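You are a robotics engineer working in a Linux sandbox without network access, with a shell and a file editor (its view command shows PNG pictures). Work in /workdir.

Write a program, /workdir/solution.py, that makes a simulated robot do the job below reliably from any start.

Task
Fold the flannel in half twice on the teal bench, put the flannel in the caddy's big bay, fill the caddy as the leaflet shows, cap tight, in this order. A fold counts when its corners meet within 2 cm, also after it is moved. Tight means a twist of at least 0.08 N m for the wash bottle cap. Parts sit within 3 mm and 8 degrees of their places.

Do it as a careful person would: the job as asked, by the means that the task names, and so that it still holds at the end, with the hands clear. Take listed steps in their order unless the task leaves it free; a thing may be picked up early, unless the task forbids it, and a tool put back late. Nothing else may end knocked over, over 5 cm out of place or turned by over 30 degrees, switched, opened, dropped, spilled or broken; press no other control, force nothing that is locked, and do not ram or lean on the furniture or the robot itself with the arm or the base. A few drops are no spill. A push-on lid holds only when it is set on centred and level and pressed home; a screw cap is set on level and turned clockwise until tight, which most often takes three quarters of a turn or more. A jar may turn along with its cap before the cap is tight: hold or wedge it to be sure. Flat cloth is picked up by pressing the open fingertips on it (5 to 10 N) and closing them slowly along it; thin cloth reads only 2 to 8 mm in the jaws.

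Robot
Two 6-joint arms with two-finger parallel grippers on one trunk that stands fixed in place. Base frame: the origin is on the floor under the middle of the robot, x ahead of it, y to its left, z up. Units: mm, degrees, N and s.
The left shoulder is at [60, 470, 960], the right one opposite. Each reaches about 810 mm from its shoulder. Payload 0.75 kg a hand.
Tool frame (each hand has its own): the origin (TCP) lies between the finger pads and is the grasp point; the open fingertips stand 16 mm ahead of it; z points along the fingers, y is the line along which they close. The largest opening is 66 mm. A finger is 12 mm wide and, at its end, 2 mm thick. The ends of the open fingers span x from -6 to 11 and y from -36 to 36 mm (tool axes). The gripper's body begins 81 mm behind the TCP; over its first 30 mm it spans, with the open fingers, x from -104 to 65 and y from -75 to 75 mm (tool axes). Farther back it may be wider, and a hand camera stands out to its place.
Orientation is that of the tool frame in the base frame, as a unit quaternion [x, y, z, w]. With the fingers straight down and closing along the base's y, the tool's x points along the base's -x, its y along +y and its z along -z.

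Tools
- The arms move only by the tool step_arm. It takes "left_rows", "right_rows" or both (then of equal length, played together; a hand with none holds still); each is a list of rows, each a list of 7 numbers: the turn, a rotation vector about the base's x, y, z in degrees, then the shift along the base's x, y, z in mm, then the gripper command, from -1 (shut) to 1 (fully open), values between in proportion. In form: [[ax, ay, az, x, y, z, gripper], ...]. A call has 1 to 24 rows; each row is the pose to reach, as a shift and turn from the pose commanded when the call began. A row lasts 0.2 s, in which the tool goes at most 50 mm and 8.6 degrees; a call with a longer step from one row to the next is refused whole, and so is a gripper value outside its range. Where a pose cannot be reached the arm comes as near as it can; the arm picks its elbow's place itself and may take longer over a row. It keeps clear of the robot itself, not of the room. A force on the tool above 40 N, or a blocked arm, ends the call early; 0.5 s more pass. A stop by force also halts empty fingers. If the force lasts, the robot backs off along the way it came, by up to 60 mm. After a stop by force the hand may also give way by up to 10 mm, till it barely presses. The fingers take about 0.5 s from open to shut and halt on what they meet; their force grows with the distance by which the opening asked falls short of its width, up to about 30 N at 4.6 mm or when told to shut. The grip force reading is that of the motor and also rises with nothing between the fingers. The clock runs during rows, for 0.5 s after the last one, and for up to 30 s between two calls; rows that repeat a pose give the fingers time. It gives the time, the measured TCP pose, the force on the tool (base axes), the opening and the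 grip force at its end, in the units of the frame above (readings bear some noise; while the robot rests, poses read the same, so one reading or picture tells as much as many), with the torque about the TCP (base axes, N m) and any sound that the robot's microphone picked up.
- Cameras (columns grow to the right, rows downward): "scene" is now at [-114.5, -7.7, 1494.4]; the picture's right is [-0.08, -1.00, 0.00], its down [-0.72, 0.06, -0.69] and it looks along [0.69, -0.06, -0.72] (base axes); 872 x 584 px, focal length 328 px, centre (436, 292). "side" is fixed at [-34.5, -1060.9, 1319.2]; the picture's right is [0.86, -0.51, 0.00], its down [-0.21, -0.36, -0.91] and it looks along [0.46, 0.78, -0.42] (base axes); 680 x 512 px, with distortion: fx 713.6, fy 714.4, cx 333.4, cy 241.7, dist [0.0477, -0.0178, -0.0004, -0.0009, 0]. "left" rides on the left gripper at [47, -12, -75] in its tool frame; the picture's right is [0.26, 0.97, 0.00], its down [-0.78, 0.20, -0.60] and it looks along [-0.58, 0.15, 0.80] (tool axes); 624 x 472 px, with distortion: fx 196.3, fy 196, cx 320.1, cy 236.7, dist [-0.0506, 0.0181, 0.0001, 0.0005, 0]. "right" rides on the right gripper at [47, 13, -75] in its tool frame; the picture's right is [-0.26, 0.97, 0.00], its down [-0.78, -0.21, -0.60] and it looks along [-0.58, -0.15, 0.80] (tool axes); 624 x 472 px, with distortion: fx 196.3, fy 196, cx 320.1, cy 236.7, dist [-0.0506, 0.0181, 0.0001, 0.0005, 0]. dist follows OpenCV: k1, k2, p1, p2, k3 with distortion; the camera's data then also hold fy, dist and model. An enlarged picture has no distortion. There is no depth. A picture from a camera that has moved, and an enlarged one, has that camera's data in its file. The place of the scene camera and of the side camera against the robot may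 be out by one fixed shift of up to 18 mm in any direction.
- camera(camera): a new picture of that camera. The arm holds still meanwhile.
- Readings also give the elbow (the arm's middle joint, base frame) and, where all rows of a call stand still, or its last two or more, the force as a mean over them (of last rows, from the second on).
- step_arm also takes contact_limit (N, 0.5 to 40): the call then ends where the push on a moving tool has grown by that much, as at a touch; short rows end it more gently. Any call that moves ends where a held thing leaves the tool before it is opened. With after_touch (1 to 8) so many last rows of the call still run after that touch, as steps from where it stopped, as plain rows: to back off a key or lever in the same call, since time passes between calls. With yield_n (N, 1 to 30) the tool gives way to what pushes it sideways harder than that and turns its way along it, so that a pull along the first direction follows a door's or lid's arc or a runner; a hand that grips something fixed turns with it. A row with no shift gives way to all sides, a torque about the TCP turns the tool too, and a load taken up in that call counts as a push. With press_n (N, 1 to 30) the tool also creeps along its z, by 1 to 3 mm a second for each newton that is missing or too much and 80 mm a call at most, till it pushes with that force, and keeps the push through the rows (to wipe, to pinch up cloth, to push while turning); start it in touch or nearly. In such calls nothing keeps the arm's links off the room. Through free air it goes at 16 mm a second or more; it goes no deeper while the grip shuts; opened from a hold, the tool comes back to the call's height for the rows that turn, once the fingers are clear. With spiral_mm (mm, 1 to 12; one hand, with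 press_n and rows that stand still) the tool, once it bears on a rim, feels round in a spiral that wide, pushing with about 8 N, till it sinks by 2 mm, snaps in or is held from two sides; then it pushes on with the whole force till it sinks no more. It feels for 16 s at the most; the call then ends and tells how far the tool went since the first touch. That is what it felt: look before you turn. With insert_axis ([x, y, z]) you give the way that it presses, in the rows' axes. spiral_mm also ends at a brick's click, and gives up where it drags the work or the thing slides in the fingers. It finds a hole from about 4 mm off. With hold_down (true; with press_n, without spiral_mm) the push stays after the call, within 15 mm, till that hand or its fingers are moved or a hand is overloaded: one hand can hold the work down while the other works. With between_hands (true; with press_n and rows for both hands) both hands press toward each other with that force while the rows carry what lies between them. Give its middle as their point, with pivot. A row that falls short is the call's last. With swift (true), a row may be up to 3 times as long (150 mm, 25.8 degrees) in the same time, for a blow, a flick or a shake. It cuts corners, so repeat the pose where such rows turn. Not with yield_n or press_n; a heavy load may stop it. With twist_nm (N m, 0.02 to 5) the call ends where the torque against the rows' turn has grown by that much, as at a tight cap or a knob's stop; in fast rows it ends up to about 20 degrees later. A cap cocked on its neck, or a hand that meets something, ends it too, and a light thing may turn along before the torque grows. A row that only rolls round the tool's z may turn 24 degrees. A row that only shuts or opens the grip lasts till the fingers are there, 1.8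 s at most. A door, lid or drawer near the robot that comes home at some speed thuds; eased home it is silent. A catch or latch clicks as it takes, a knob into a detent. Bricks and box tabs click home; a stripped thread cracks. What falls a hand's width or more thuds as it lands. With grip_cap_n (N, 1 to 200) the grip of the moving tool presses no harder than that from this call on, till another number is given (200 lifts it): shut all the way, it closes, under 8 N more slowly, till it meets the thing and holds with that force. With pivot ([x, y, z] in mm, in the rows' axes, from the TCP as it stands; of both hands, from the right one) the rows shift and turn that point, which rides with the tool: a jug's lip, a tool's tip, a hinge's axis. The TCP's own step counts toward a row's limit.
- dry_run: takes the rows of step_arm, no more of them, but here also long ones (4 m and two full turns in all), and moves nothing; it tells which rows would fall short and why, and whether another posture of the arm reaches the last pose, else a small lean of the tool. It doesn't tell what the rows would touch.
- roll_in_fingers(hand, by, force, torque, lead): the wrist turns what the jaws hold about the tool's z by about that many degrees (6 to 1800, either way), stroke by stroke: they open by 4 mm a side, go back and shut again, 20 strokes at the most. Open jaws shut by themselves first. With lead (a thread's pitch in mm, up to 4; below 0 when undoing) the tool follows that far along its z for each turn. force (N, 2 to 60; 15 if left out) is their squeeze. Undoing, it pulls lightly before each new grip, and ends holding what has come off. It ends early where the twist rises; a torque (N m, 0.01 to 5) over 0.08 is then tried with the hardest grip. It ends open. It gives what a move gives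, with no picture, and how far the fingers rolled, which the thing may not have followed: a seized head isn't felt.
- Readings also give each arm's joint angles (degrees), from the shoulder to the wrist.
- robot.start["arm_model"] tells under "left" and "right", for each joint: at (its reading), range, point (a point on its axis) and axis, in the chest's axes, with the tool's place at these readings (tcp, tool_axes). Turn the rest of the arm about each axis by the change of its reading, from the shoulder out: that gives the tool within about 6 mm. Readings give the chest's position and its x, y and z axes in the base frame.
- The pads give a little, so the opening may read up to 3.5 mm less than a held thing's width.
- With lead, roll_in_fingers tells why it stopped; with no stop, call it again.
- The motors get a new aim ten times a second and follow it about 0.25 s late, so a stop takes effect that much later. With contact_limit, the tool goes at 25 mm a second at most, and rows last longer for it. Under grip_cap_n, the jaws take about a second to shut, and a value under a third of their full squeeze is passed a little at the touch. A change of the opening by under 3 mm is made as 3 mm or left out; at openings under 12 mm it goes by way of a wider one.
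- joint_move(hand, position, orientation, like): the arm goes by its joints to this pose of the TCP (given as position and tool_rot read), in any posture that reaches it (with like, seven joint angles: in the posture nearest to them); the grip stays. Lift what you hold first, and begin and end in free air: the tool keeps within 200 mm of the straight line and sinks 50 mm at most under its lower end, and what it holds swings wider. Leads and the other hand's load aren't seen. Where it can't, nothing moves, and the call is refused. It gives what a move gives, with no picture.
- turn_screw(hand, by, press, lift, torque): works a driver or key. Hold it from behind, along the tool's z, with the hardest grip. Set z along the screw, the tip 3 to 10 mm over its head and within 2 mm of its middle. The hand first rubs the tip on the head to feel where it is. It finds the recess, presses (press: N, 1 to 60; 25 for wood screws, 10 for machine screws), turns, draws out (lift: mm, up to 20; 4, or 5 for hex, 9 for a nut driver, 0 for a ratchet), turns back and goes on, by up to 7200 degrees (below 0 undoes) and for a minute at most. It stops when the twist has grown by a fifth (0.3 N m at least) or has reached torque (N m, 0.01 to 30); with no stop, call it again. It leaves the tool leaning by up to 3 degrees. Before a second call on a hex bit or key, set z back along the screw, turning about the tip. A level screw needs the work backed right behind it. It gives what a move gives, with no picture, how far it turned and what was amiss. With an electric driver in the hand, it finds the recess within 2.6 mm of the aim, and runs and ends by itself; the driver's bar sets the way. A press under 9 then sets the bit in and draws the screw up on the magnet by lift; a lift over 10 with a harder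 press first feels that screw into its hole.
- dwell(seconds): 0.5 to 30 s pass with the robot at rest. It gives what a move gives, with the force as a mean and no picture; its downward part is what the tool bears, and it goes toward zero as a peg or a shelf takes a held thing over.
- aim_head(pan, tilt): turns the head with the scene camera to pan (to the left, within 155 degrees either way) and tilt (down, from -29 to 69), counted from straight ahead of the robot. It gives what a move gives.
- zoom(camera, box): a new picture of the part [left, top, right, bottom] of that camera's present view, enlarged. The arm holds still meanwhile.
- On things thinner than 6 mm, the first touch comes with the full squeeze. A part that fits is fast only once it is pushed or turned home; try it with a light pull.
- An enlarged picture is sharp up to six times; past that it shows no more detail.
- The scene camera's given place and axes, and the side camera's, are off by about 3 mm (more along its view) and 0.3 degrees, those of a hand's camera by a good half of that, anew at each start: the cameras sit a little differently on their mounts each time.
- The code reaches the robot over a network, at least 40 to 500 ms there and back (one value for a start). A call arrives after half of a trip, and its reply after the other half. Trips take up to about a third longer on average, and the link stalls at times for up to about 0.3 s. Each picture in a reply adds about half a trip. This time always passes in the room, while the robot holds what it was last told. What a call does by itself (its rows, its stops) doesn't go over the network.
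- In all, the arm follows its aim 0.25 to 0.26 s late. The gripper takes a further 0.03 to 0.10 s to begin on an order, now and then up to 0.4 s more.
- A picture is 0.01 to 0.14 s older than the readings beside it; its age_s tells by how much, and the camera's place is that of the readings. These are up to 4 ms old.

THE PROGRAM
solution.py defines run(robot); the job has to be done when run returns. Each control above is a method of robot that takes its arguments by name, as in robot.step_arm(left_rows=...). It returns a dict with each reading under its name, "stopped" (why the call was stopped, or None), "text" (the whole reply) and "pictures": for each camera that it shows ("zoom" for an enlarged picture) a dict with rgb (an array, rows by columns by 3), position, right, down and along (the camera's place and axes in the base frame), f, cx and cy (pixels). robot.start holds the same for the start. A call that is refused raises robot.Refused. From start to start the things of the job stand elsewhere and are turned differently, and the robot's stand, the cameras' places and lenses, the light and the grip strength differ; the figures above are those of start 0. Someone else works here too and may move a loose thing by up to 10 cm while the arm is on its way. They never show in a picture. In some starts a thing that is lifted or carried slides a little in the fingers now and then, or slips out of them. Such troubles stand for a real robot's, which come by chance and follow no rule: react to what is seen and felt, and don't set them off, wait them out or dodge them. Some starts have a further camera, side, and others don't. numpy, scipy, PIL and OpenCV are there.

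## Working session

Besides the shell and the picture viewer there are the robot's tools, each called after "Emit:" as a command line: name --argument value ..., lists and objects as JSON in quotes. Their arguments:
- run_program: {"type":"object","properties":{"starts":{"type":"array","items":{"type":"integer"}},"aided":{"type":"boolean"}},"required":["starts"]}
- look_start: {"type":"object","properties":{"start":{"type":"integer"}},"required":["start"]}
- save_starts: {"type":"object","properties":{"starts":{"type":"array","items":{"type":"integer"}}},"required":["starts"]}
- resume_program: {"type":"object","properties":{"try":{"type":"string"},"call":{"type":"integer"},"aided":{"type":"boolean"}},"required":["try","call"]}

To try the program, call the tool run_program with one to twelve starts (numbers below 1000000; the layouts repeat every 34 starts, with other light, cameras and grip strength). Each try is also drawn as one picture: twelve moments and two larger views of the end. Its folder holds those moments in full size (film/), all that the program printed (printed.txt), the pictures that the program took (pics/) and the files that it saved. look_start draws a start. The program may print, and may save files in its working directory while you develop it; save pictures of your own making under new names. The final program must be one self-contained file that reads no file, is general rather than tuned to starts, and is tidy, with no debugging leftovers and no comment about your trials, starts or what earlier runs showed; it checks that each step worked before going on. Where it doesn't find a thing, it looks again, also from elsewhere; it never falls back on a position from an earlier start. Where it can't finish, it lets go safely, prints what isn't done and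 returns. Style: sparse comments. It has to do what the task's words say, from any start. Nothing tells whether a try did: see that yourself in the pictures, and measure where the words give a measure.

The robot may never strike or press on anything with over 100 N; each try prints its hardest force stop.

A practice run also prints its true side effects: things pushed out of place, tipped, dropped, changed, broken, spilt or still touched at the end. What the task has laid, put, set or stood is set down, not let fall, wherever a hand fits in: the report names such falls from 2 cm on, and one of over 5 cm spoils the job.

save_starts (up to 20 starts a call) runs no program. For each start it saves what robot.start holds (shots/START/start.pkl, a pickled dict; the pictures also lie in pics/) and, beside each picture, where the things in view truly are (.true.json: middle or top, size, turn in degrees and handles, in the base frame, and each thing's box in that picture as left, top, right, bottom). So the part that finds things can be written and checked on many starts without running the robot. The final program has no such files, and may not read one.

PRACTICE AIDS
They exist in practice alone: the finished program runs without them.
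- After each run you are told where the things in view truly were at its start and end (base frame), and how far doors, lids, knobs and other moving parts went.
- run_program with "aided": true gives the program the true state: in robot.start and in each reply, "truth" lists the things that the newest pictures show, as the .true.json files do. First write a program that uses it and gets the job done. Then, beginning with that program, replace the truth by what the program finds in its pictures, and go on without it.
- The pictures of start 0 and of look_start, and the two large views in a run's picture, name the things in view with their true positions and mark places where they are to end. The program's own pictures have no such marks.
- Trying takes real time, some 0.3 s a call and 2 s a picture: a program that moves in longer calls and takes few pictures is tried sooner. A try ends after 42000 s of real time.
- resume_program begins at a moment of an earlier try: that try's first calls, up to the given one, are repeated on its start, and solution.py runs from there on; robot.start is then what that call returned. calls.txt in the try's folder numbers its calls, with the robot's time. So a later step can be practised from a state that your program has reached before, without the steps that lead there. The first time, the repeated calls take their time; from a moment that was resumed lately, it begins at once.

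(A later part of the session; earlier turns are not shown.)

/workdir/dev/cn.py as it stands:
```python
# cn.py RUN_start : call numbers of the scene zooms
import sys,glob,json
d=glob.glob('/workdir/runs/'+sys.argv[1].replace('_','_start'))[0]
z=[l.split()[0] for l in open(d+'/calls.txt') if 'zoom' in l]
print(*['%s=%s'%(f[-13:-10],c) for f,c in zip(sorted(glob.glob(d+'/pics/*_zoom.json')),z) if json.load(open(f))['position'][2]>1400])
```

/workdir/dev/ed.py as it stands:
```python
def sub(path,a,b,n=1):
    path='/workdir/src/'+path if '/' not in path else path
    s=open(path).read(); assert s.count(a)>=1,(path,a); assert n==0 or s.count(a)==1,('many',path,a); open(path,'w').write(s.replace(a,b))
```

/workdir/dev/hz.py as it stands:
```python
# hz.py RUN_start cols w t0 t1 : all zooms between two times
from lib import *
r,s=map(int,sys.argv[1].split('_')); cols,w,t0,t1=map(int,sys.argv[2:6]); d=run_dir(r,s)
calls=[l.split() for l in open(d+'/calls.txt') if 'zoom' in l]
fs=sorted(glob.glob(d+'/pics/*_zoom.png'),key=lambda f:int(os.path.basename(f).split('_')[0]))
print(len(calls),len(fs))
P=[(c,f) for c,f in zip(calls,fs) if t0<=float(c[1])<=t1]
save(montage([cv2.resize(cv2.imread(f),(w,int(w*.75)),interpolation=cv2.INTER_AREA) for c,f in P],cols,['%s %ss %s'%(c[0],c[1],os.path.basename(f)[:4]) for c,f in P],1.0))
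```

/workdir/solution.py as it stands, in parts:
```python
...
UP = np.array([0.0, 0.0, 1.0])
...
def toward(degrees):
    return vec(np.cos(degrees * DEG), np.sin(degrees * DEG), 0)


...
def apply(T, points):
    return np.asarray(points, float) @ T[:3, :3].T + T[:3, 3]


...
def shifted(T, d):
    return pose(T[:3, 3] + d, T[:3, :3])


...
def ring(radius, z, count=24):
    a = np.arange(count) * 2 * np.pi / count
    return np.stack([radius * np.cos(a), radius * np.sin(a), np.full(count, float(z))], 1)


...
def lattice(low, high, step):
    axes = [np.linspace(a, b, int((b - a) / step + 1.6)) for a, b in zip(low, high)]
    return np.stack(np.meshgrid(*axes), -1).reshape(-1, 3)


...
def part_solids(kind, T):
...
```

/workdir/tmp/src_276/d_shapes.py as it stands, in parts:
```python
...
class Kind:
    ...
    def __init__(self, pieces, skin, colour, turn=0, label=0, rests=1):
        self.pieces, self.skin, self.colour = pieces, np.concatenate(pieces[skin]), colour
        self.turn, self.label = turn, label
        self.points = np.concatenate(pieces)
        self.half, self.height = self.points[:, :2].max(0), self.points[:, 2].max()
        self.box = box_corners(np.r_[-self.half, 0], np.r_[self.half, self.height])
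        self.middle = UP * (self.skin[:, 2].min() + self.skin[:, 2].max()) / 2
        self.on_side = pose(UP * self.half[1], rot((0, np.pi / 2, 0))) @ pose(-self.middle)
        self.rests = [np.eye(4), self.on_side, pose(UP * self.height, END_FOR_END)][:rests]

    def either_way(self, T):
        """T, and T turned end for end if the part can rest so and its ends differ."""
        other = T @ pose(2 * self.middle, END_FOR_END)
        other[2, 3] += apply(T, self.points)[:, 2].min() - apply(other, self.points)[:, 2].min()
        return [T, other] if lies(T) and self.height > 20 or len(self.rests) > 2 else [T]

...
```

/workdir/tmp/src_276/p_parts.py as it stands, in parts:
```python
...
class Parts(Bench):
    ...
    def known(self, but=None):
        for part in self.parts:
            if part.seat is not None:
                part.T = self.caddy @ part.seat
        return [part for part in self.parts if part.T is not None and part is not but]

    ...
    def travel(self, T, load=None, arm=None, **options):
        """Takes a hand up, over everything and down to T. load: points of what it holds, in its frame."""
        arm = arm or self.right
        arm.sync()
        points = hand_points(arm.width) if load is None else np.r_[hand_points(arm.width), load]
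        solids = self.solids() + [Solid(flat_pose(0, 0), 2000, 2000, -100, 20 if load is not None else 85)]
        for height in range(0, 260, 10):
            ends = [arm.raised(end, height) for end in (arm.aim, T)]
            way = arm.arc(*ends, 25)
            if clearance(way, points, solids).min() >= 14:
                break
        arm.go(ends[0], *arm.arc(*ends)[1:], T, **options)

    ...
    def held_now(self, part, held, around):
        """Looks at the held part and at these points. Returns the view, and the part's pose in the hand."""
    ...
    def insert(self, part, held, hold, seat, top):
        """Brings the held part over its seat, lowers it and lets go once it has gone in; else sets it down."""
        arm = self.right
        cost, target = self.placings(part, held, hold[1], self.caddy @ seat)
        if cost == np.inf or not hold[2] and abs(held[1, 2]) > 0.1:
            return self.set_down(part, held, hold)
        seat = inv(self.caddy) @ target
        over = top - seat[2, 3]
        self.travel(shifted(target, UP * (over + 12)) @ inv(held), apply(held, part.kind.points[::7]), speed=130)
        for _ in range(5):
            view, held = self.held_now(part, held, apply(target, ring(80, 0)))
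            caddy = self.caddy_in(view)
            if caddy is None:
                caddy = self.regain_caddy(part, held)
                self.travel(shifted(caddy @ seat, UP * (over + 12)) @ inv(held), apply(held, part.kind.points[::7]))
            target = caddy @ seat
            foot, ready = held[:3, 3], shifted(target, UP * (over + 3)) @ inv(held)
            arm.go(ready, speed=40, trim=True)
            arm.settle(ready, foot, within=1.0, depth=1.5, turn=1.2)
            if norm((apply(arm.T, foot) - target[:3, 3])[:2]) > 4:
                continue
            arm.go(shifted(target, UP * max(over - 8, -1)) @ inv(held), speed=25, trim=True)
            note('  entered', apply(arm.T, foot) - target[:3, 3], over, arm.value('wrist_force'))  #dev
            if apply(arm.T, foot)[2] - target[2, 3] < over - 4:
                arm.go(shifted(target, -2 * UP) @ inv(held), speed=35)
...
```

```bash
cd /workdir/dev && sed -i 's/kind\.points\[::7\]/kind.bulk/' ../src/p_parts.py && cat > /tmp/e.py <<'E'
from ed import sub
sub('d_shapes.py', '''END_FOR_END)][:rests]

''', '''END_FOR_END)][:rests]

    @property
    def bulk(self):
        return lattice(self.box[0], self.box[-1], 12)

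''')
sub('p_parts.py', '''20 if load is not None else 85)]
''', '''20 if load is not None else 85)]
        solids += [s for part in self.known() if part.seat is None for s in part_solids(part.kind, shifted(part.T, 10 * UP))]
''')
sub('p_parts.py', '''        for _ in range(5):
            view, held = self.held_now(part, held, apply(target, ring(80, 0)))''', '''        for aside in (0, 0, -2.5, 2.5, 0):
            view, held = self.held_now(part, held, apply(target, ring(80, 0)))''')
sub('p_parts.py', '''            target = caddy @ seat
            foot, ready''', '''            target = shifted(caddy @ seat, aside * toward(arm.facing))
            foot, ready''')
E
python3 - < /tmp/e.py; grep -n "def facing" -A3 ../src/b_arm.py; cd ..; ./build.py final; diff tmp/final_276.py solution.py; python3 -m pyflakes solution.py 2>&1 | head
```

```text
90:    def facing(self):
91-        return facing_of(self.aim)
92-
93-    @property
2210 lines
835a836,839
>     @property
>     def bulk(self):
>         return lattice(self.box[0], self.box[-1], 12)
> 
1169a1174,1181
> def stray_corner(points, T, end):
>     """For the halved flannel at T with its open side to the left, at its far (1) or near (-1) end:
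>     how far the outer one of its two corners falls short of the longer one, and where it lies."""
>     local = apply(inv(T), points)
>     outer, longer = local[(local @ np.transpose([(0.4 * end, 1, 0), (end, 0.4, 0)])).argmax(0)]
>     return abs(longer - outer)[0], outer
> 
> 
1485a1498
>         solids += [s for part in self.known() if part.seat is None for s in part_solids(part.kind, shifted(part.T, 10 * UP))]
1557,1558c1570,1571
<         self.travel(shifted(target, UP * (over + 12)) @ inv(held), apply(held, part.kind.points[::7]), speed=130)
<         for _ in range(5):
---
>         self.travel(shifted(target, UP * (over + 12)) @ inv(held), apply(held, part.kind.bulk), speed=130)
>         for aside in (0, 0, -2.5, 2.5, 0):
1563,1564c1576,1577
<                 self.travel(shifted(caddy @ seat, UP * (over + 12)) @ inv(held), apply(held, part.kind.points[::7]))
<             target = caddy @ seat
---
>                 self.travel(shifted(caddy @ seat, UP * (over + 12)) @ inv(held), apply(held, part.kind.bulk))
>             target = shifted(caddy @ seat, aside * toward(arm.facing))
1604c1617
<         self.travel(shifted(target, 20 * UP) @ inv(held), apply(held, kind.points[::7]), speed=130)
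---
>         self.travel(shifted(target, 20 * UP) @ inv(held), apply(held, kind.bulk), speed=130)
1851a1865,1873
>     def pleated(self, outline):
>         """Whether the pinch has drawn in one layer's corner. The left hand sees the far end, and the head the near one."""
>         low, high = outline.corners.min(0) - vec(20, 0, 0), outline.corners.max(0) + vec(20, 50, 0)
>         for end, view in ((1, self.left.look()), (-1, self.scene(box_corners(low, high)))):
>             before, now = (stray_corner(points, outline.T, end)[0] for points in (outline.points, flannel_points(view, low, high, 3)))
>             if now > max(20, before + 12):
>                 return True
>         return False
> 
1853c1875
<         """Lets go of a ridge, and spreads it flat under the opening fingertips."""
---
>         """Lets go of a ridge, spreads it flat under the opening fingertips, and pulls a pleat out by its corner."""
1861a1884,1893
>         for _ in range(3):
>             outline = self.flannel()
>             short, corner = max((stray_corner(outline.points, outline.T, end) for end in (1, -1)), key=lambda stray: stray[0])
>             if short < 20:
>                 break
>             out = vec(np.sign(corner[0]), 1, 0)
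>             spot, pull = corner - 12 * out, out * (short + 20, -6, 0)
>             if apply(outline.T, spot + pull)[0] < self.area[0] - 205:  # too near the bench's edge
>                 spot, pull = vec(125, 0, 0), vec(50, 8, 0)
>             self.slide(outline, outline.T @ pose(pull), {self.left: spot})
1893a1926,1927
>             if layers > 1 and (missing or self.pleated(outline)):
>                 return self.smooth_out()
1896,1897d1929
<             if layers > 1:
<                 return self.smooth_out()
1946c1978
<         for _ in range(14):
---
>         for _ in range(18):
2076,2078c2108,2111
<         first, *way = (level_pose(arm, above(apply(T, spot), BAY[2] + 3), heading(T[:3, 1]) - 12) for T in poses)
<         self.set_on(arm, first, width)
<         arm.go(*way, speed=40)
---
>         first, *way = (level_pose(arm, above(apply(T, spot), BAY[2] + 3), heading(T[:3, 1]) - 12, 14) for T in poses)
>         self.set_on(arm, first, width, 7)
>         for T in way:
>             arm.go(T, speed=35)
python3.13: No module named pyflakes
```

```bash
cd /workdir && rm -rf tmp/src_286 && cp -r src tmp/src_286 && cp solution.py tmp/final_286.py
```

```text
(no output)
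```

Emit:
run_program --starts '[1102,1103,1104,1105,1106,1107,1108,1109,1110,1111,1112,1113]'

```text
start 1102: the program ran to its end; ended at 822 s after 426 calls; force stops 0; side effects: none; picture: runs/286_start1102/film.png
truly, at the start (base frame, mm): flannel middle [460.0, 183.0, 741.0], its own corners [[254.0, 264.0, 741.0], [375.0, -12.0, 741.0], [655.0, 105.0, 744.0], [534.0, 381.0, 743.0]], 100% lying open; teal bench top [570.0, -20.0, 740.0], turned -90.0 degrees; caddy's big bay top [501.0, -170.0, 748.0], turned -90.0 degrees; velvet record brush middle [311.0, -475.0, 758.0], turned -177.0 degrees; record wash bottle middle [419.0, -541.0, 780.0], turned 42.0 degrees; record weight middle [484.0, -365.0, 758.0], turned -95.0 degrees; spindle adapter middle [546.0, -468.0, 749.0], turned 155.0 degrees; spindle adapter middle [284.0, -338.0, 749.0], turned -162.0 degrees; stylus brush middle [744.0, -344.0, 760.0], turned -31.0 degrees; wash bottle cap middle [660.0, -367.0, 749.0], turned 115.0 degrees; record care caddy middle [435.0, -170.0, 761.0], turned -90.0 degrees; brush stand middle [545.0, -335.0, 749.0], turned 180.0 degrees
truly, at the end (base frame, mm): flannel middle [526.0, -133.0, 755.0], its own corners [[593.0, -76.0, 749.0], [593.0, -74.0, 753.0], [593.0, -75.0, 751.0], [585.0, -76.0, 749.0]], 24% lying open; teal bench top [570.0, -20.0, 740.0], turned -90.0 degrees; caddy's big bay top [501.0, -170.0, 748.0], turned -90.0 degrees; velvet record brush middle [306.0, -134.0, 772.0], turned -90.0 degrees; record wash bottle middle [308.0, -234.0, 794.0], turned 89.0 degrees; record weight middle [367.0, -110.0, 772.0], turned -65.0 degrees; spindle adapter middle [367.0, -174.0, 763.0], turned -160.0 degrees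; spindle adapter middle [367.0, -173.0, 781.0], turned -148.0 degrees; stylus brush middle [373.0, -234.0, 774.0], turned -46.0 degrees; wash bottle cap middle [308.0, -234.0, 829.0], turned 145.0 degrees; brush stand middle [545.0, -335.0, 749.0], turned 180.0 degrees; record care caddy middle [435.0, -170.0, 761.0], turned -90.0 degrees

start 1103: the program ran to its end; ended at 797 s after 415 calls; force stops 0; side effects: none; picture: runs/286_start1103/film.png
truly, at the start (base frame, mm): flannel middle [414.0, 344.0, 741.0], its own corners [[254.0, 497.0, 741.0], [261.0, 195.0, 741.0], [565.0, 197.0, 741.0], [557.0, 499.0, 743.0]], 100% lying open; teal bench top [570.0, 130.0, 740.0], turned -90.0 degrees; caddy's big bay top [501.0, -20.0, 748.0], turned -90.0 degrees; velvet record brush middle [275.0, -199.0, 758.0], turned -90.0 degrees; record wash bottle middle [458.0, -365.0, 780.0], turned -154.0 degrees; record weight middle [426.0, -211.0, 758.0], turned -7.0 degrees; spindle adapter middle [407.0, -293.0, 749.0], turned -106.0 degrees; spindle adapter middle [500.0, -294.0, 749.0], turned 142.0 degrees; stylus brush middle [687.0, -267.0, 760.0], turned -93.0 degrees; wash bottle cap middle [323.0, -340.0, 749.0], turned 97.0 degrees; record care caddy middle [435.0, -20.0, 761.0], turned -90.0 degrees; brush stand middle [545.0, -185.0, 749.0], turned 180.0 degrees
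truly, at the end (base frame, mm): flannel middle [528.0, 22.0, 757.0], its own corners [[593.0, 73.0, 749.0], [593.0, 76.0, 750.0], [593.0, 75.0, 749.0], [593.0, 73.0, 755.0]], 22% lying open; teal bench top [570.0, 130.0, 740.0], turned -90.0 degrees; caddy's big bay top [501.0, -20.0, 748.0], turned -90.0 degrees; velvet record brush middle [305.0, 17.0, 772.0], turned -90.0 degrees; record wash bottle middle [308.0, -84.0, 794.0], turned -91.0 degrees; record weight middle [367.0, 40.0, 772.0], turned 22.0 degrees; spindle adapter middle [367.0, -23.0, 781.0], turned -75.0 degrees; spindle adapter middle [367.0, -24.0, 763.0], turned -173.0 degrees; stylus brush middle [373.0, -84.0, 774.0], turned -63.0 degrees; wash bottle cap middle [308.0, -84.0, 829.0], turned 126.0 degrees; brush stand middle [545.0, -185.0, 749.0], turned 180.0 degrees

start 1104: the program ran to its end; ended at 777 s after 442 calls; force stops 0; side effects: none; picture: runs/286_start1104/film.png
truly, at the start (base frame, mm): flannel middle [510.0, 160.0, 741.0], its own corners [[379.0, 338.0, 741.0], [333.0, 40.0, 741.0], [633.0, -12.0, 741.0], [678.0, 287.0, 743.0]], 100% lying open; teal bench top [620.0, -20.0, 740.0], turned -90.0 degrees; caddy's big bay top [551.0, -170.0, 748.0], turned -90.0 degrees; velvet record brush middle [442.0, -346.0, 758.0], turned -96.0 degrees; record wash bottle middle [411.0, -506.0, 780.0], turned -2.0 degrees; record weight middle [733.0, -388.0, 758.0], turned -34.0 degrees; spindle adapter middle [727.0, -311.0, 749.0], turned -153.0 degrees; spindle adapter middle [557.0, -454.0, 749.0], turned 125.0 degrees; stylus brush middle [323.0, -355.0, 760.0], turned 174.0 degrees; wash bottle cap middle [648.0, -427.0, 749.0], turned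 108.0 degrees; record care caddy middle [485.0, -170.0, 761.0], turned -90.0 degrees
truly, at the end (base frame, mm): flannel middle [572.0, -129.0, 756.0], its own corners [[646.0, -76.0, 749.0], [639.0, -73.0, 752.0], [642.0, -73.0, 749.0], [645.0, -76.0, 752.0]], 23% lying open; teal bench top [620.0, -20.0, 740.0], turned -90.0 degrees; caddy's big bay top [554.0, -168.0, 748.0], turned -90.0 degrees; velvet record brush middle [358.0, -131.0, 772.0], turned -90.0 degrees; record wash bottle middle [360.0, -231.0, 794.0], turned -2.0 degrees; record weight middle [420.0, -107.0, 772.0], turned 40.0 degrees; spindle adapter middle [419.0, -172.0, 781.0], turned -92.0 degrees; spindle adapter middle [420.0, -171.0, 763.0], turned 170.0 degrees; stylus brush middle [425.0, -231.0, 774.0], turned 175.0 degrees; wash bottle cap middle [360.0, -231.0, 829.0], turned 150.0 degrees; brush stand middle [595.0, -335.0, 749.0], turned 180.0 degrees; record care caddy middle [488.0, -168.0, 761.0], turned -90.0 degrees

start 1105: the program ran to its end; ended at 750 s after 403 calls; force stops 0; side effects: none; picture: runs/286_start1105/film.png
truly, at the start (base frame, mm): flannel middle [463.0, 261.0, 741.0], its own corners [[316.0, 427.0, 741.0], [298.0, 126.0, 741.0], [600.0, 101.0, 741.0], [619.0, 403.0, 743.0]], 100% lying open; teal bench top [570.0, 30.0, 740.0], turned -90.0 degrees; caddy's big bay top [501.0, -120.0, 748.0], turned -90.0 degrees; velvet record brush middle [268.0, -326.0, 758.0], turned -71.0 degrees; record wash bottle middle [352.0, -278.0, 780.0], turned 9.0 degrees; record weight middle [452.0, -300.0, 758.0], turned 75.0 degrees; spindle adapter middle [560.0, -448.0, 749.0], turned 130.0 degrees; spindle adapter middle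 [363.0, -364.0, 749.0], turned 143.0 degrees; stylus brush middle [491.0, -452.0, 760.0], turned 109.0 degrees; wash bottle cap middle [665.0, -250.0, 749.0], turned -16.0 degrees; record care caddy middle [435.0, -120.0, 761.0], turned -90.0 degrees; brush stand middle [545.0, -285.0, 749.0], turned -180.0 degrees
truly, at the end (base frame, mm): flannel middle [527.0, -79.0, 755.0], its own corners [[593.0, -27.0, 749.0], [589.0, -24.0, 750.0], [590.0, -25.0, 749.0], [591.0, -27.0, 749.0]], 23% lying open; teal bench top [570.0, 30.0, 740.0], turned -90.0 degrees; caddy's big bay top [501.0, -120.0, 748.0], turned -90.0 degrees; velvet record brush middle [305.0, -83.0, 772.0], turned -89.0 degrees; record wash bottle middle [308.0, -184.0, 794.0], turned 89.0 degrees; record weight middle [366.0, -60.0, 772.0], turned 105.0 degrees; spindle adapter middle [367.0, -124.0, 781.0], turned 177.0 degrees; spindle adapter middle [366.0, -124.0, 763.0], turned 127.0 degrees; stylus brush middle [373.0, -184.0, 774.0], turned 154.0 degrees; wash bottle cap middle [308.0, -184.0, 829.0], turned 10.0 degrees; brush stand middle [545.0, -285.0, 749.0], turned -180.0 degrees; record care caddy middle [435.0, -120.0, 761.0], turned -90.0 degrees

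start 1106: the program ran to its end; ended at 639 s after 328 calls; force stops 0; side effects: none; picture: runs/286_start1106/film.png
truly, at the start (base frame, mm): flannel middle [422.0, 201.0, 741.0], its own corners [[274.0, 366.0, 741.0], [258.0, 65.0, 741.0], [561.0, 42.0, 741.0], [577.0, 344.0, 743.0]], 100% lying open; teal bench top [570.0, 30.0, 740.0], turned -90.0 degrees; caddy's big bay top [501.0, -120.0, 748.0], turned -90.0 degrees; velvet record brush middle [360.0, -385.0, 758.0], turned 19.0 degrees; record wash bottle middle [697.0, -412.0, 780.0], turned 3.0 degrees; record weight middle [394.0, -280.0, 758.0], turned -38.0 degrees; spindle adapter middle [485.0, -509.0, 749.0], turned -12.0 degrees; spindle adapter middle [555.0, -444.0, 749.0], turned -123.0 degrees; stylus brush middle [543.0, -384.0, 760.0], turned -149.0 degrees; wash bottle cap middle [659.0, -267.0, 749.0], turned -161.0 degrees; brush stand middle [545.0, -285.0, 749.0], turned 180.0 degrees; record care caddy middle [435.0, -120.0, 761.0], turned -90.0 degrees
truly, at the end (base frame, mm): flannel middle [520.0, -80.0, 758.0], its own corners [[593.0, -29.0, 749.0], [593.0, -24.0, 750.0], [593.0, -26.0, 749.0], [593.0, -27.0, 753.0]], 22% lying open; teal bench top [570.0, 30.0, 740.0], turned -90.0 degrees; caddy's big bay top [501.0, -120.0, 748.0], turned -90.0 degrees; velvet record brush middle [360.0, -385.0, 758.0], turned 19.0 degrees; record wash bottle middle [697.0, -412.0, 780.0], turned 3.0 degrees; record weight middle [401.0, -310.0, 758.0], turned 42.0 degrees; spindle adapter middle [485.0, -509.0, 749.0], turned -12.0 degrees; spindle adapter middle [555.0, -444.0, 749.0], turned -123.0 degrees; stylus brush middle [543.0, -384.0, 760.0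], turned -149.0 degrees; wash bottle cap middle [659.0, -267.0, 749.0], turned -161.0 degrees; brush stand middle [545.0, -285.0, 749.0], turned 180.0 degrees; record care caddy middle [435.0, -120.0, 761.0], turned -90.0 degrees
Not done: fill the caddy; screw the cap on tight (the weight could not be picked up)

start 1107: the program ran to its end; ended at 786 s after 416 calls; force stops 0; side effects: none; picture: runs/286_start1107/film.png
truly, at the start (base frame, mm): flannel middle [423.0, 195.0, 741.0], its own corners [[233.0, 310.0, 741.0], [306.0, 17.0, 741.0], [602.0, 84.0, 741.0], [529.0, 377.0, 743.0]], 100% lying open; teal bench top [570.0, 30.0, 740.0], turned -90.0 degrees; caddy's big bay top [501.0, -120.0, 748.0], turned -90.0 degrees; velvet record brush middle [398.0, -279.0, 758.0], turned -23.0 degrees; record wash bottle middle [674.0, -456.0, 780.0], turned -155.0 degrees; record weight middle [672.0, -331.0, 758.0], turned 15.0 degrees; spindle adapter middle [539.0, -457.0, 749.0], turned 115.0 degrees; spindle adapter middle [516.0, -359.0, 749.0], turned 95.0 degrees; stylus brush middle [482.0, -425.0, 760.0], turned -82.0 degrees; wash bottle cap middle [291.0, -382.0, 749.0], turned 40.0 degrees; record care caddy middle [435.0, -120.0, 761.0], turned -90.0 degrees
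truly, at the end (base frame, mm): flannel middle [525.0, -81.0, 756.0], its own corners [[593.0, -24.0, 749.0], [593.0, -24.0, 752.0], [592.0, -24.0, 750.0], [580.0, -24.0, 750.0]], 23% lying open; teal bench top [570.0, 30.0, 740.0], turned -90.0 degrees; caddy's big bay top [502.0, -120.0, 748.0], turned -90.0 degrees; velvet record brush middle [305.0, -83.0, 772.0], turned 90.0 degrees; record wash bottle middle [308.0, -184.0, 794.0], turned -91.0 degrees; record weight middle [367.0, -59.0, 772.0], turned 60.0 degrees; spindle adapter middle [368.0, -124.0, 781.0], turned 159.0 degrees; spindle adapter middle [367.0, -124.0, 763.0], turned 124.0 degrees; stylus brush middle [373.0, -184.0, 774.0], turned -37.0 degrees; wash bottle cap middle [308.0, -184.0, 829.0], turned 72.0 degrees; brush stand middle [545.0, -285.0, 749.0], turned 180.0 degrees; record care caddy middle [435.0, -120.0, 761.0], turned -90.0 degrees

start 1108: the program ran to its end; ended at 795 s after 387 calls; force stops 0; side effects: none; picture: runs/286_start1108/film.png
truly, at the start (base frame, mm): flannel middle [503.0, 263.0, 741.0], its own corners [[349.0, 423.0, 741.0], [344.0, 121.0, 741.0], [647.0, 109.0, 741.0], [653.0, 411.0, 743.0]], 100% lying open; teal bench top [620.0, 80.0, 740.0], turned -90.0 degrees; caddy's big bay top [551.0, -70.0, 748.0], turned -90.0 degrees; velvet record brush middle [325.0, -317.0, 758.0], turned -158.0 degrees; record wash bottle middle [547.0, -338.0, 780.0], turned -28.0 degrees; record weight middle [412.0, -226.0, 758.0], turned 37.0 degrees; spindle adapter middle [522.0, -241.0, 749.0], turned -5.0 degrees; spindle adapter middle [615.0, -374.0, 749.0], turned -8.0 degrees; stylus brush middle [662.0, -252.0, 760.0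], turned -11.0 degrees; wash bottle cap middle [611.0, -441.0, 749.0], turned -178.0 degrees; record care caddy middle [485.0, -70.0, 761.0], turned -90.0 degrees
truly, at the end (base frame, mm): flannel middle [577.0, -31.0, 756.0], its own corners [[643.0, 25.0, 749.0], [643.0, 26.0, 753.0], [643.0, 25.0, 751.0], [636.0, 26.0, 749.0]], 22% lying open; teal bench top [620.0, 80.0, 740.0], turned -90.0 degrees; caddy's big bay top [552.0, -70.0, 748.0], turned -90.0 degrees; velvet record brush middle [355.0, -34.0, 772.0], turned -90.0 degrees; record wash bottle middle [358.0, -134.0, 794.0], turned 88.0 degrees; record weight middle [417.0, -11.0, 772.0], turned 51.0 degrees; spindle adapter middle [417.0, -75.0, 763.0], turned 10.0 degrees; spindle adapter middle [417.0, -74.0, 781.0], turned 36.0 degrees; stylus brush middle [422.0, -134.0, 774.0], turned 19.0 degrees; wash bottle cap middle [358.0, -134.0, 829.0], turned -136.0 degrees; brush stand middle [595.0, -235.0, 749.0], turned 180.0 degrees

start 1109: the program ran to its end; ended at 952 s after 437 calls; force stops 0; side effects: none; picture: runs/286_start1109/film.png
truly, at the start (base frame, mm): flannel middle [445.0, 311.0, 741.0], its own corners [[260.0, 433.0, 741.0], [321.0, 137.0, 741.0], [620.0, 193.0, 741.0], [559.0, 489.0, 743.0]], 100% lying open; teal bench top [570.0, 130.0, 740.0], turned -90.0 degrees; caddy's big bay top [501.0, -20.0, 748.0], turned -90.0 degrees; velvet record brush middle [394.0, -310.0, 758.0], turned -171.0 degrees; record wash bottle middle [291.0, -369.0, 780.0], turned -159.0 degrees; record weight middle [514.0, -371.0, 758.0], turned 170.0 degrees; spindle adapter middle [566.0, -266.0, 749.0], turned 96.0 degrees; spindle adapter middle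 [694.0, -199.0, 749.0], turned -53.0 degrees; stylus brush middle [599.0, -180.0, 760.0], turned -164.0 degrees; wash bottle cap middle [402.0, -213.0, 749.0], turned -20.0 degrees; record care caddy middle [435.0, -20.0, 761.0], turned -90.0 degrees; brush stand middle [545.0, -185.0, 749.0], turned 180.0 degrees; leaflet middle [771.0, 65.0, 873.0], turned -98.0 degrees
truly, at the end (base frame, mm): flannel middle [523.0, 15.0, 757.0], its own corners [[593.0, 69.0, 749.0], [583.0, 76.0, 750.0], [582.0, 74.0, 750.0], [583.0, 73.0, 755.0]], 23% lying open; teal bench top [570.0, 130.0, 740.0], turned -90.0 degrees; caddy's big bay top [502.0, -20.0, 748.0], turned -90.0 degrees; velvet record brush middle [305.0, 16.0, 772.0], turned -90.0 degrees; record wash bottle middle [308.0, -85.0, 794.0], turned -90.0 degrees; record weight middle [368.0, 40.0, 772.0], turned -143.0 degrees; spindle adapter middle [367.0, -23.0, 763.0], turned 140.0 degrees; spindle adapter middle [367.0, -24.0, 781.0], turned -51.0 degrees; stylus brush middle [374.0, -84.0, 774.0], turned -150.0 degrees; wash bottle cap middle [308.0, -85.0, 829.0], turned 10.0 degrees

start 1110: the program ran to its end; ended at 1020 s after 534 calls; force stops 0; side effects: none; picture: runs/286_start1110/film.png
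truly, at the start (base frame, mm): flannel middle [457.0, 353.0, 741.0], its own corners [[275.0, 479.0, 741.0], [329.0, 183.0, 741.0], [629.0, 231.0, 741.0], [575.0, 528.0, 743.0]], 100% lying open; teal bench top [570.0, 130.0, 740.0], turned -90.0 degrees; caddy's big bay top [501.0, -20.0, 748.0], turned -90.0 degrees; velvet record brush middle [435.0, -164.0, 758.0], turned -8.0 degrees; record wash bottle middle [445.0, -243.0, 780.0], turned -81.0 degrees; record weight middle [620.0, -204.0, 758.0], turned 111.0 degrees; spindle adapter middle [417.0, -315.0, 749.0], turned 29.0 degrees; spindle adapter middle [609.0, -391.0, 749.0], turned 157.0 degrees; stylus brush middle [498.0, -343.0, 760.0], turned 39.0 degrees; wash bottle cap middle [339.0, -261.0, 749.0], turned 100.0 degrees; record care caddy middle [435.0, -20.0, 761.0], turned -90.0 degrees; brush stand middle [545.0, -185.0, 749.0], turned 180.0 degrees
truly, at the end (base frame, mm): flannel middle [520.0, 21.0, 757.0], its own corners [[593.0, 72.0, 749.0], [578.0, 75.0, 750.0], [575.0, 74.0, 749.0], [590.0, 76.0, 764.0]], 23% lying open; teal bench top [570.0, 130.0, 740.0], turned -90.0 degrees; caddy's big bay top [501.0, -20.0, 748.0], turned -90.0 degrees; velvet record brush middle [304.0, 15.0, 772.0], turned 90.0 degrees; record wash bottle middle [307.0, -85.0, 794.0], turned -1.0 degrees; record weight middle [367.0, 40.0, 772.0], turned 141.0 degrees; spindle adapter middle [366.0, -25.0, 763.0], turned 59.0 degrees; spindle adapter middle [367.0, -24.0, 781.0], turned -158.0 degrees; stylus brush middle [373.0, -84.0, 774.0], turned 69.0 degrees; wash bottle cap middle [307.0, -85.0, 829.0], turned 130.0 degrees

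start 1111: the program ran to its end; ended at 1302 s after 816 calls; force stops 0; side effects: none; picture: runs/286_start1111/film.png
truly, at the start (base frame, mm): flannel middle [464.0, 167.0, 741.0], its own corners [[289.0, 303.0, 741.0], [327.0, 4.0, 741.0], [629.0, 35.0, 741.0], [591.0, 335.0, 743.0]], 100% lying open; teal bench top [570.0, 30.0, 740.0], turned -90.0 degrees; caddy's big bay top [501.0, -120.0, 748.0], turned -90.0 degrees; velvet record brush middle [306.0, -458.0, 758.0], turned 125.0 degrees; record wash bottle middle [290.0, -285.0, 780.0], turned 172.0 degrees; record weight middle [687.0, -331.0, 758.0], turned 141.0 degrees; spindle adapter middle [534.0, -359.0, 749.0], turned 104.0 degrees; spindle adapter middle [524.0, -483.0, 749.0], turned 61.0 degrees; stylus brush middle [451.0, -405.0, 760.0], turned -42.0 degrees; wash bottle cap middle [375.0, -263.0, 749.0], turned -81.0 degrees; brush stand middle [545.0, -285.0, 749.0], turned 180.0 degrees; record care caddy middle [435.0, -120.0, 761.0], turned -90.0 degrees
truly, at the end (base frame, mm): flannel middle [514.0, -86.0, 755.0], its own corners [[582.0, -33.0, 749.0], [582.0, -24.0, 759.0], [582.0, -24.0, 749.0], [580.0, -27.0, 749.0]], 22% lying open; teal bench top [570.0, 30.0, 740.0], turned -90.0 degrees; caddy's big bay top [493.0, -123.0, 748.0], turned -88.0 degrees; velvet record brush middle [298.0, -65.0, 781.0], turned -89.0 degrees; record wash bottle middle [301.0, -192.0, 794.0], turned -179.0 degrees; record weight middle [357.0, -66.0, 772.0], turned -166.0 degrees; spindle adapter middle [358.0, -130.0, 763.0], turned 132.0 degrees; spindle adapter middle [359.0, -130.0, 781.0], turned 107.0 degrees; stylus brush middle [366.0, -190.0, 774.0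], turned -11.0 degrees; wash bottle cap middle [301.0, -192.0, 829.0], turned -110.0 degrees; brush stand middle [545.0, -285.0, 749.0], turned 180.0 degrees; record care caddy middle [426.0, -125.0, 761.0], turned -88.0 degrees

start 1112: the program ran to its end; ended at 782 s after 394 calls; force stops 0; side effects: none; picture: runs/286_start1112/film.png
truly, at the start (base frame, mm): flannel middle [406.0, 283.0, 741.0], its own corners [[210.0, 385.0, 741.0], [301.0, 98.0, 741.0], [592.0, 184.0, 741.0], [501.0, 472.0, 743.0]], 100% lying open; teal bench top [520.0, 80.0, 740.0], turned -90.0 degrees; caddy's big bay top [451.0, -70.0, 748.0], turned -90.0 degrees; velvet record brush middle [486.0, -302.0, 758.0], turned -178.0 degrees; record wash bottle middle [569.0, -226.0, 780.0], turned 74.0 degrees; record weight middle [655.0, -370.0, 758.0], turned -44.0 degrees; spindle adapter middle [381.0, -317.0, 749.0], turned 168.0 degrees; spindle adapter middle [318.0, -422.0, 749.0], turned -52.0 degrees; stylus brush middle [253.0, -250.0, 760.0], turned -116.0 degrees; wash bottle cap middle [305.0, -262.0, 749.0], turned 152.0 degrees; record care caddy middle [385.0, -70.0, 761.0], turned -90.0 degrees; brush stand middle [495.0, -235.0, 749.0], turned 180.0 degrees; leaflet middle [716.0, 76.0, 873.0], turned -98.0 degrees
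truly, at the end (base frame, mm): flannel middle [473.0, -31.0, 755.0], its own corners [[543.0, 26.0, 749.0], [538.0, 26.0, 756.0], [538.0, 26.0, 753.0], [543.0, 26.0, 750.0]], 24% lying open; teal bench top [520.0, 80.0, 740.0], turned -90.0 degrees; caddy's big bay top [452.0, -70.0, 748.0], turned -90.0 degrees; velvet record brush middle [256.0, -34.0, 772.0], turned -90.0 degrees; record wash bottle middle [258.0, -134.0, 794.0], turned 178.0 degrees; record weight middle [317.0, -9.0, 772.0], turned 2.0 degrees; spindle adapter middle [317.0, -73.0, 781.0], turned -148.0 degrees; spindle adapter middle [317.0, -74.0, 763.0], turned -8.0 degrees; stylus brush middle [323.0, -133.0, 774.0], turned -100.0 degrees; wash bottle cap middle [258.0, -134.0, 829.0], turned 164.0 degrees; brush stand middle [495.0, -235.0, 749.0], turned 180.0 degrees

start 1113: the program ran to its end; ended at 803 s after 395 calls; force stops 0; side effects: none; picture: runs/286_start1113/film.png
truly, at the start (base frame, mm): flannel middle [523.0, 164.0, 741.0], its own corners [[385.0, 338.0, 741.0], [351.0, 38.0, 741.0], [652.0, -3.0, 741.0], [686.0, 297.0, 743.0]], 100% lying open; teal bench top [620.0, -20.0, 740.0], turned -90.0 degrees; caddy's big bay top [551.0, -170.0, 748.0], turned -90.0 degrees; velvet record brush middle [292.0, -351.0, 758.0], turned -85.0 degrees; record wash bottle middle [358.0, -417.0, 780.0], turned -121.0 degrees; record weight middle [377.0, -331.0, 758.0], turned 79.0 degrees; spindle adapter middle [698.0, -523.0, 749.0], turned 97.0 degrees; spindle adapter middle [612.0, -452.0, 749.0], turned 58.0 degrees; stylus brush middle [659.0, -376.0, 760.0], turned 166.0 degrees; wash bottle cap middle [464.0, -332.0, 749.0], turned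 -62.0 degrees; brush stand middle [595.0, -335.0, 749.0], turned -180.0 degrees; record care caddy middle [485.0, -170.0, 761.0], turned -90.0 degrees
truly, at the end (base frame, mm): flannel middle [573.0, -134.0, 756.0], its own corners [[644.0, -74.0, 749.0], [643.0, -74.0, 753.0], [643.0, -74.0, 751.0], [635.0, -74.0, 750.0]], 23% lying open; teal bench top [620.0, -20.0, 740.0], turned -90.0 degrees; caddy's big bay top [552.0, -170.0, 748.0], turned -90.0 degrees; velvet record brush middle [356.0, -133.0, 772.0], turned -90.0 degrees; record wash bottle middle [358.0, -234.0, 794.0], turned -91.0 degrees; record weight middle [417.0, -109.0, 772.0], turned 89.0 degrees; spindle adapter middle [417.0, -173.0, 763.0], turned 142.0 degrees; spindle adapter middle [418.0, -173.0, 781.0], turned 103.0 degrees; stylus brush middle [423.0, -234.0, 774.0], turned -179.0 degrees; wash bottle cap middle [358.0, -234.0, 829.0], turned -46.0 degrees; brush stand middle [595.0, -335.0, 749.0], turned -180.0 degrees; record care caddy middle [485.0, -170.0, 761.0], turned -90.0 degrees
```

```bash
cd /workdir/dev; python3 cn.py 286_1106; sed -n 228,328p ../runs/286_start1106/calls.txt | awk '{printf "%s:%d%s ", $1, $2, substr($4,1,1)}'; python3 hz.py 286_1106 6 315 525 640
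```

```text
008=7 040=32 066=52 083=66 100=80 113=90 114=91 136=110 157=128 158=129 177=146 197=164 215=180 230=194 231=195 248=211 255=217 261=223 268=229 274=235 280=241 286=246 292=252 299=258 305=264 336=294 343=300 349=306 355=312 362=318 368=324
228:471s 229:471z 230:477s 231:477z 232:479s 233:479z 234:482s 235:482z 236:488s 237:488z 238:490s 239:490z 240:493s 241:493z 242:499s 243:499z 244:501s 245:503s 246:503z 247:509s 248:509z 249:511s 250:511z 251:514s 252:514z 253:520s 254:520z 255:522s 256:522z 257:525s 258:525z 259:531s 260:531z 261:532s 262:533z 263:536s 264:536z 265:542s 266:542z 267:543s 268:543z 269:545s 270:546s 271:547s 272:548s 273:550s 274:552s 275:553z 276:554s 277:555z 278:556s 279:557s 280:558s 281:559s 282:561s 283:564s 284:564z 285:565s 286:565z 287:567s 288:568s 289:569s 290:570s 291:572s 292:574s 293:576s 294:576z 295:581s 296:582z 297:583s 298:583z 299:587s 300:587z 301:592s 302:592z 303:594s 304:594z 305:597s 306:597z 307:603s 308:603z 309:604s 310:604z 311:608s 312:608z 313:613s 314:613z 315:615s 316:615z 317:618s 318:618z 319:624s 320:624z 321:626s 322:626z 323:629s 324:629z 325:634s 326:634z 327:636s 328:639s 72 72
```

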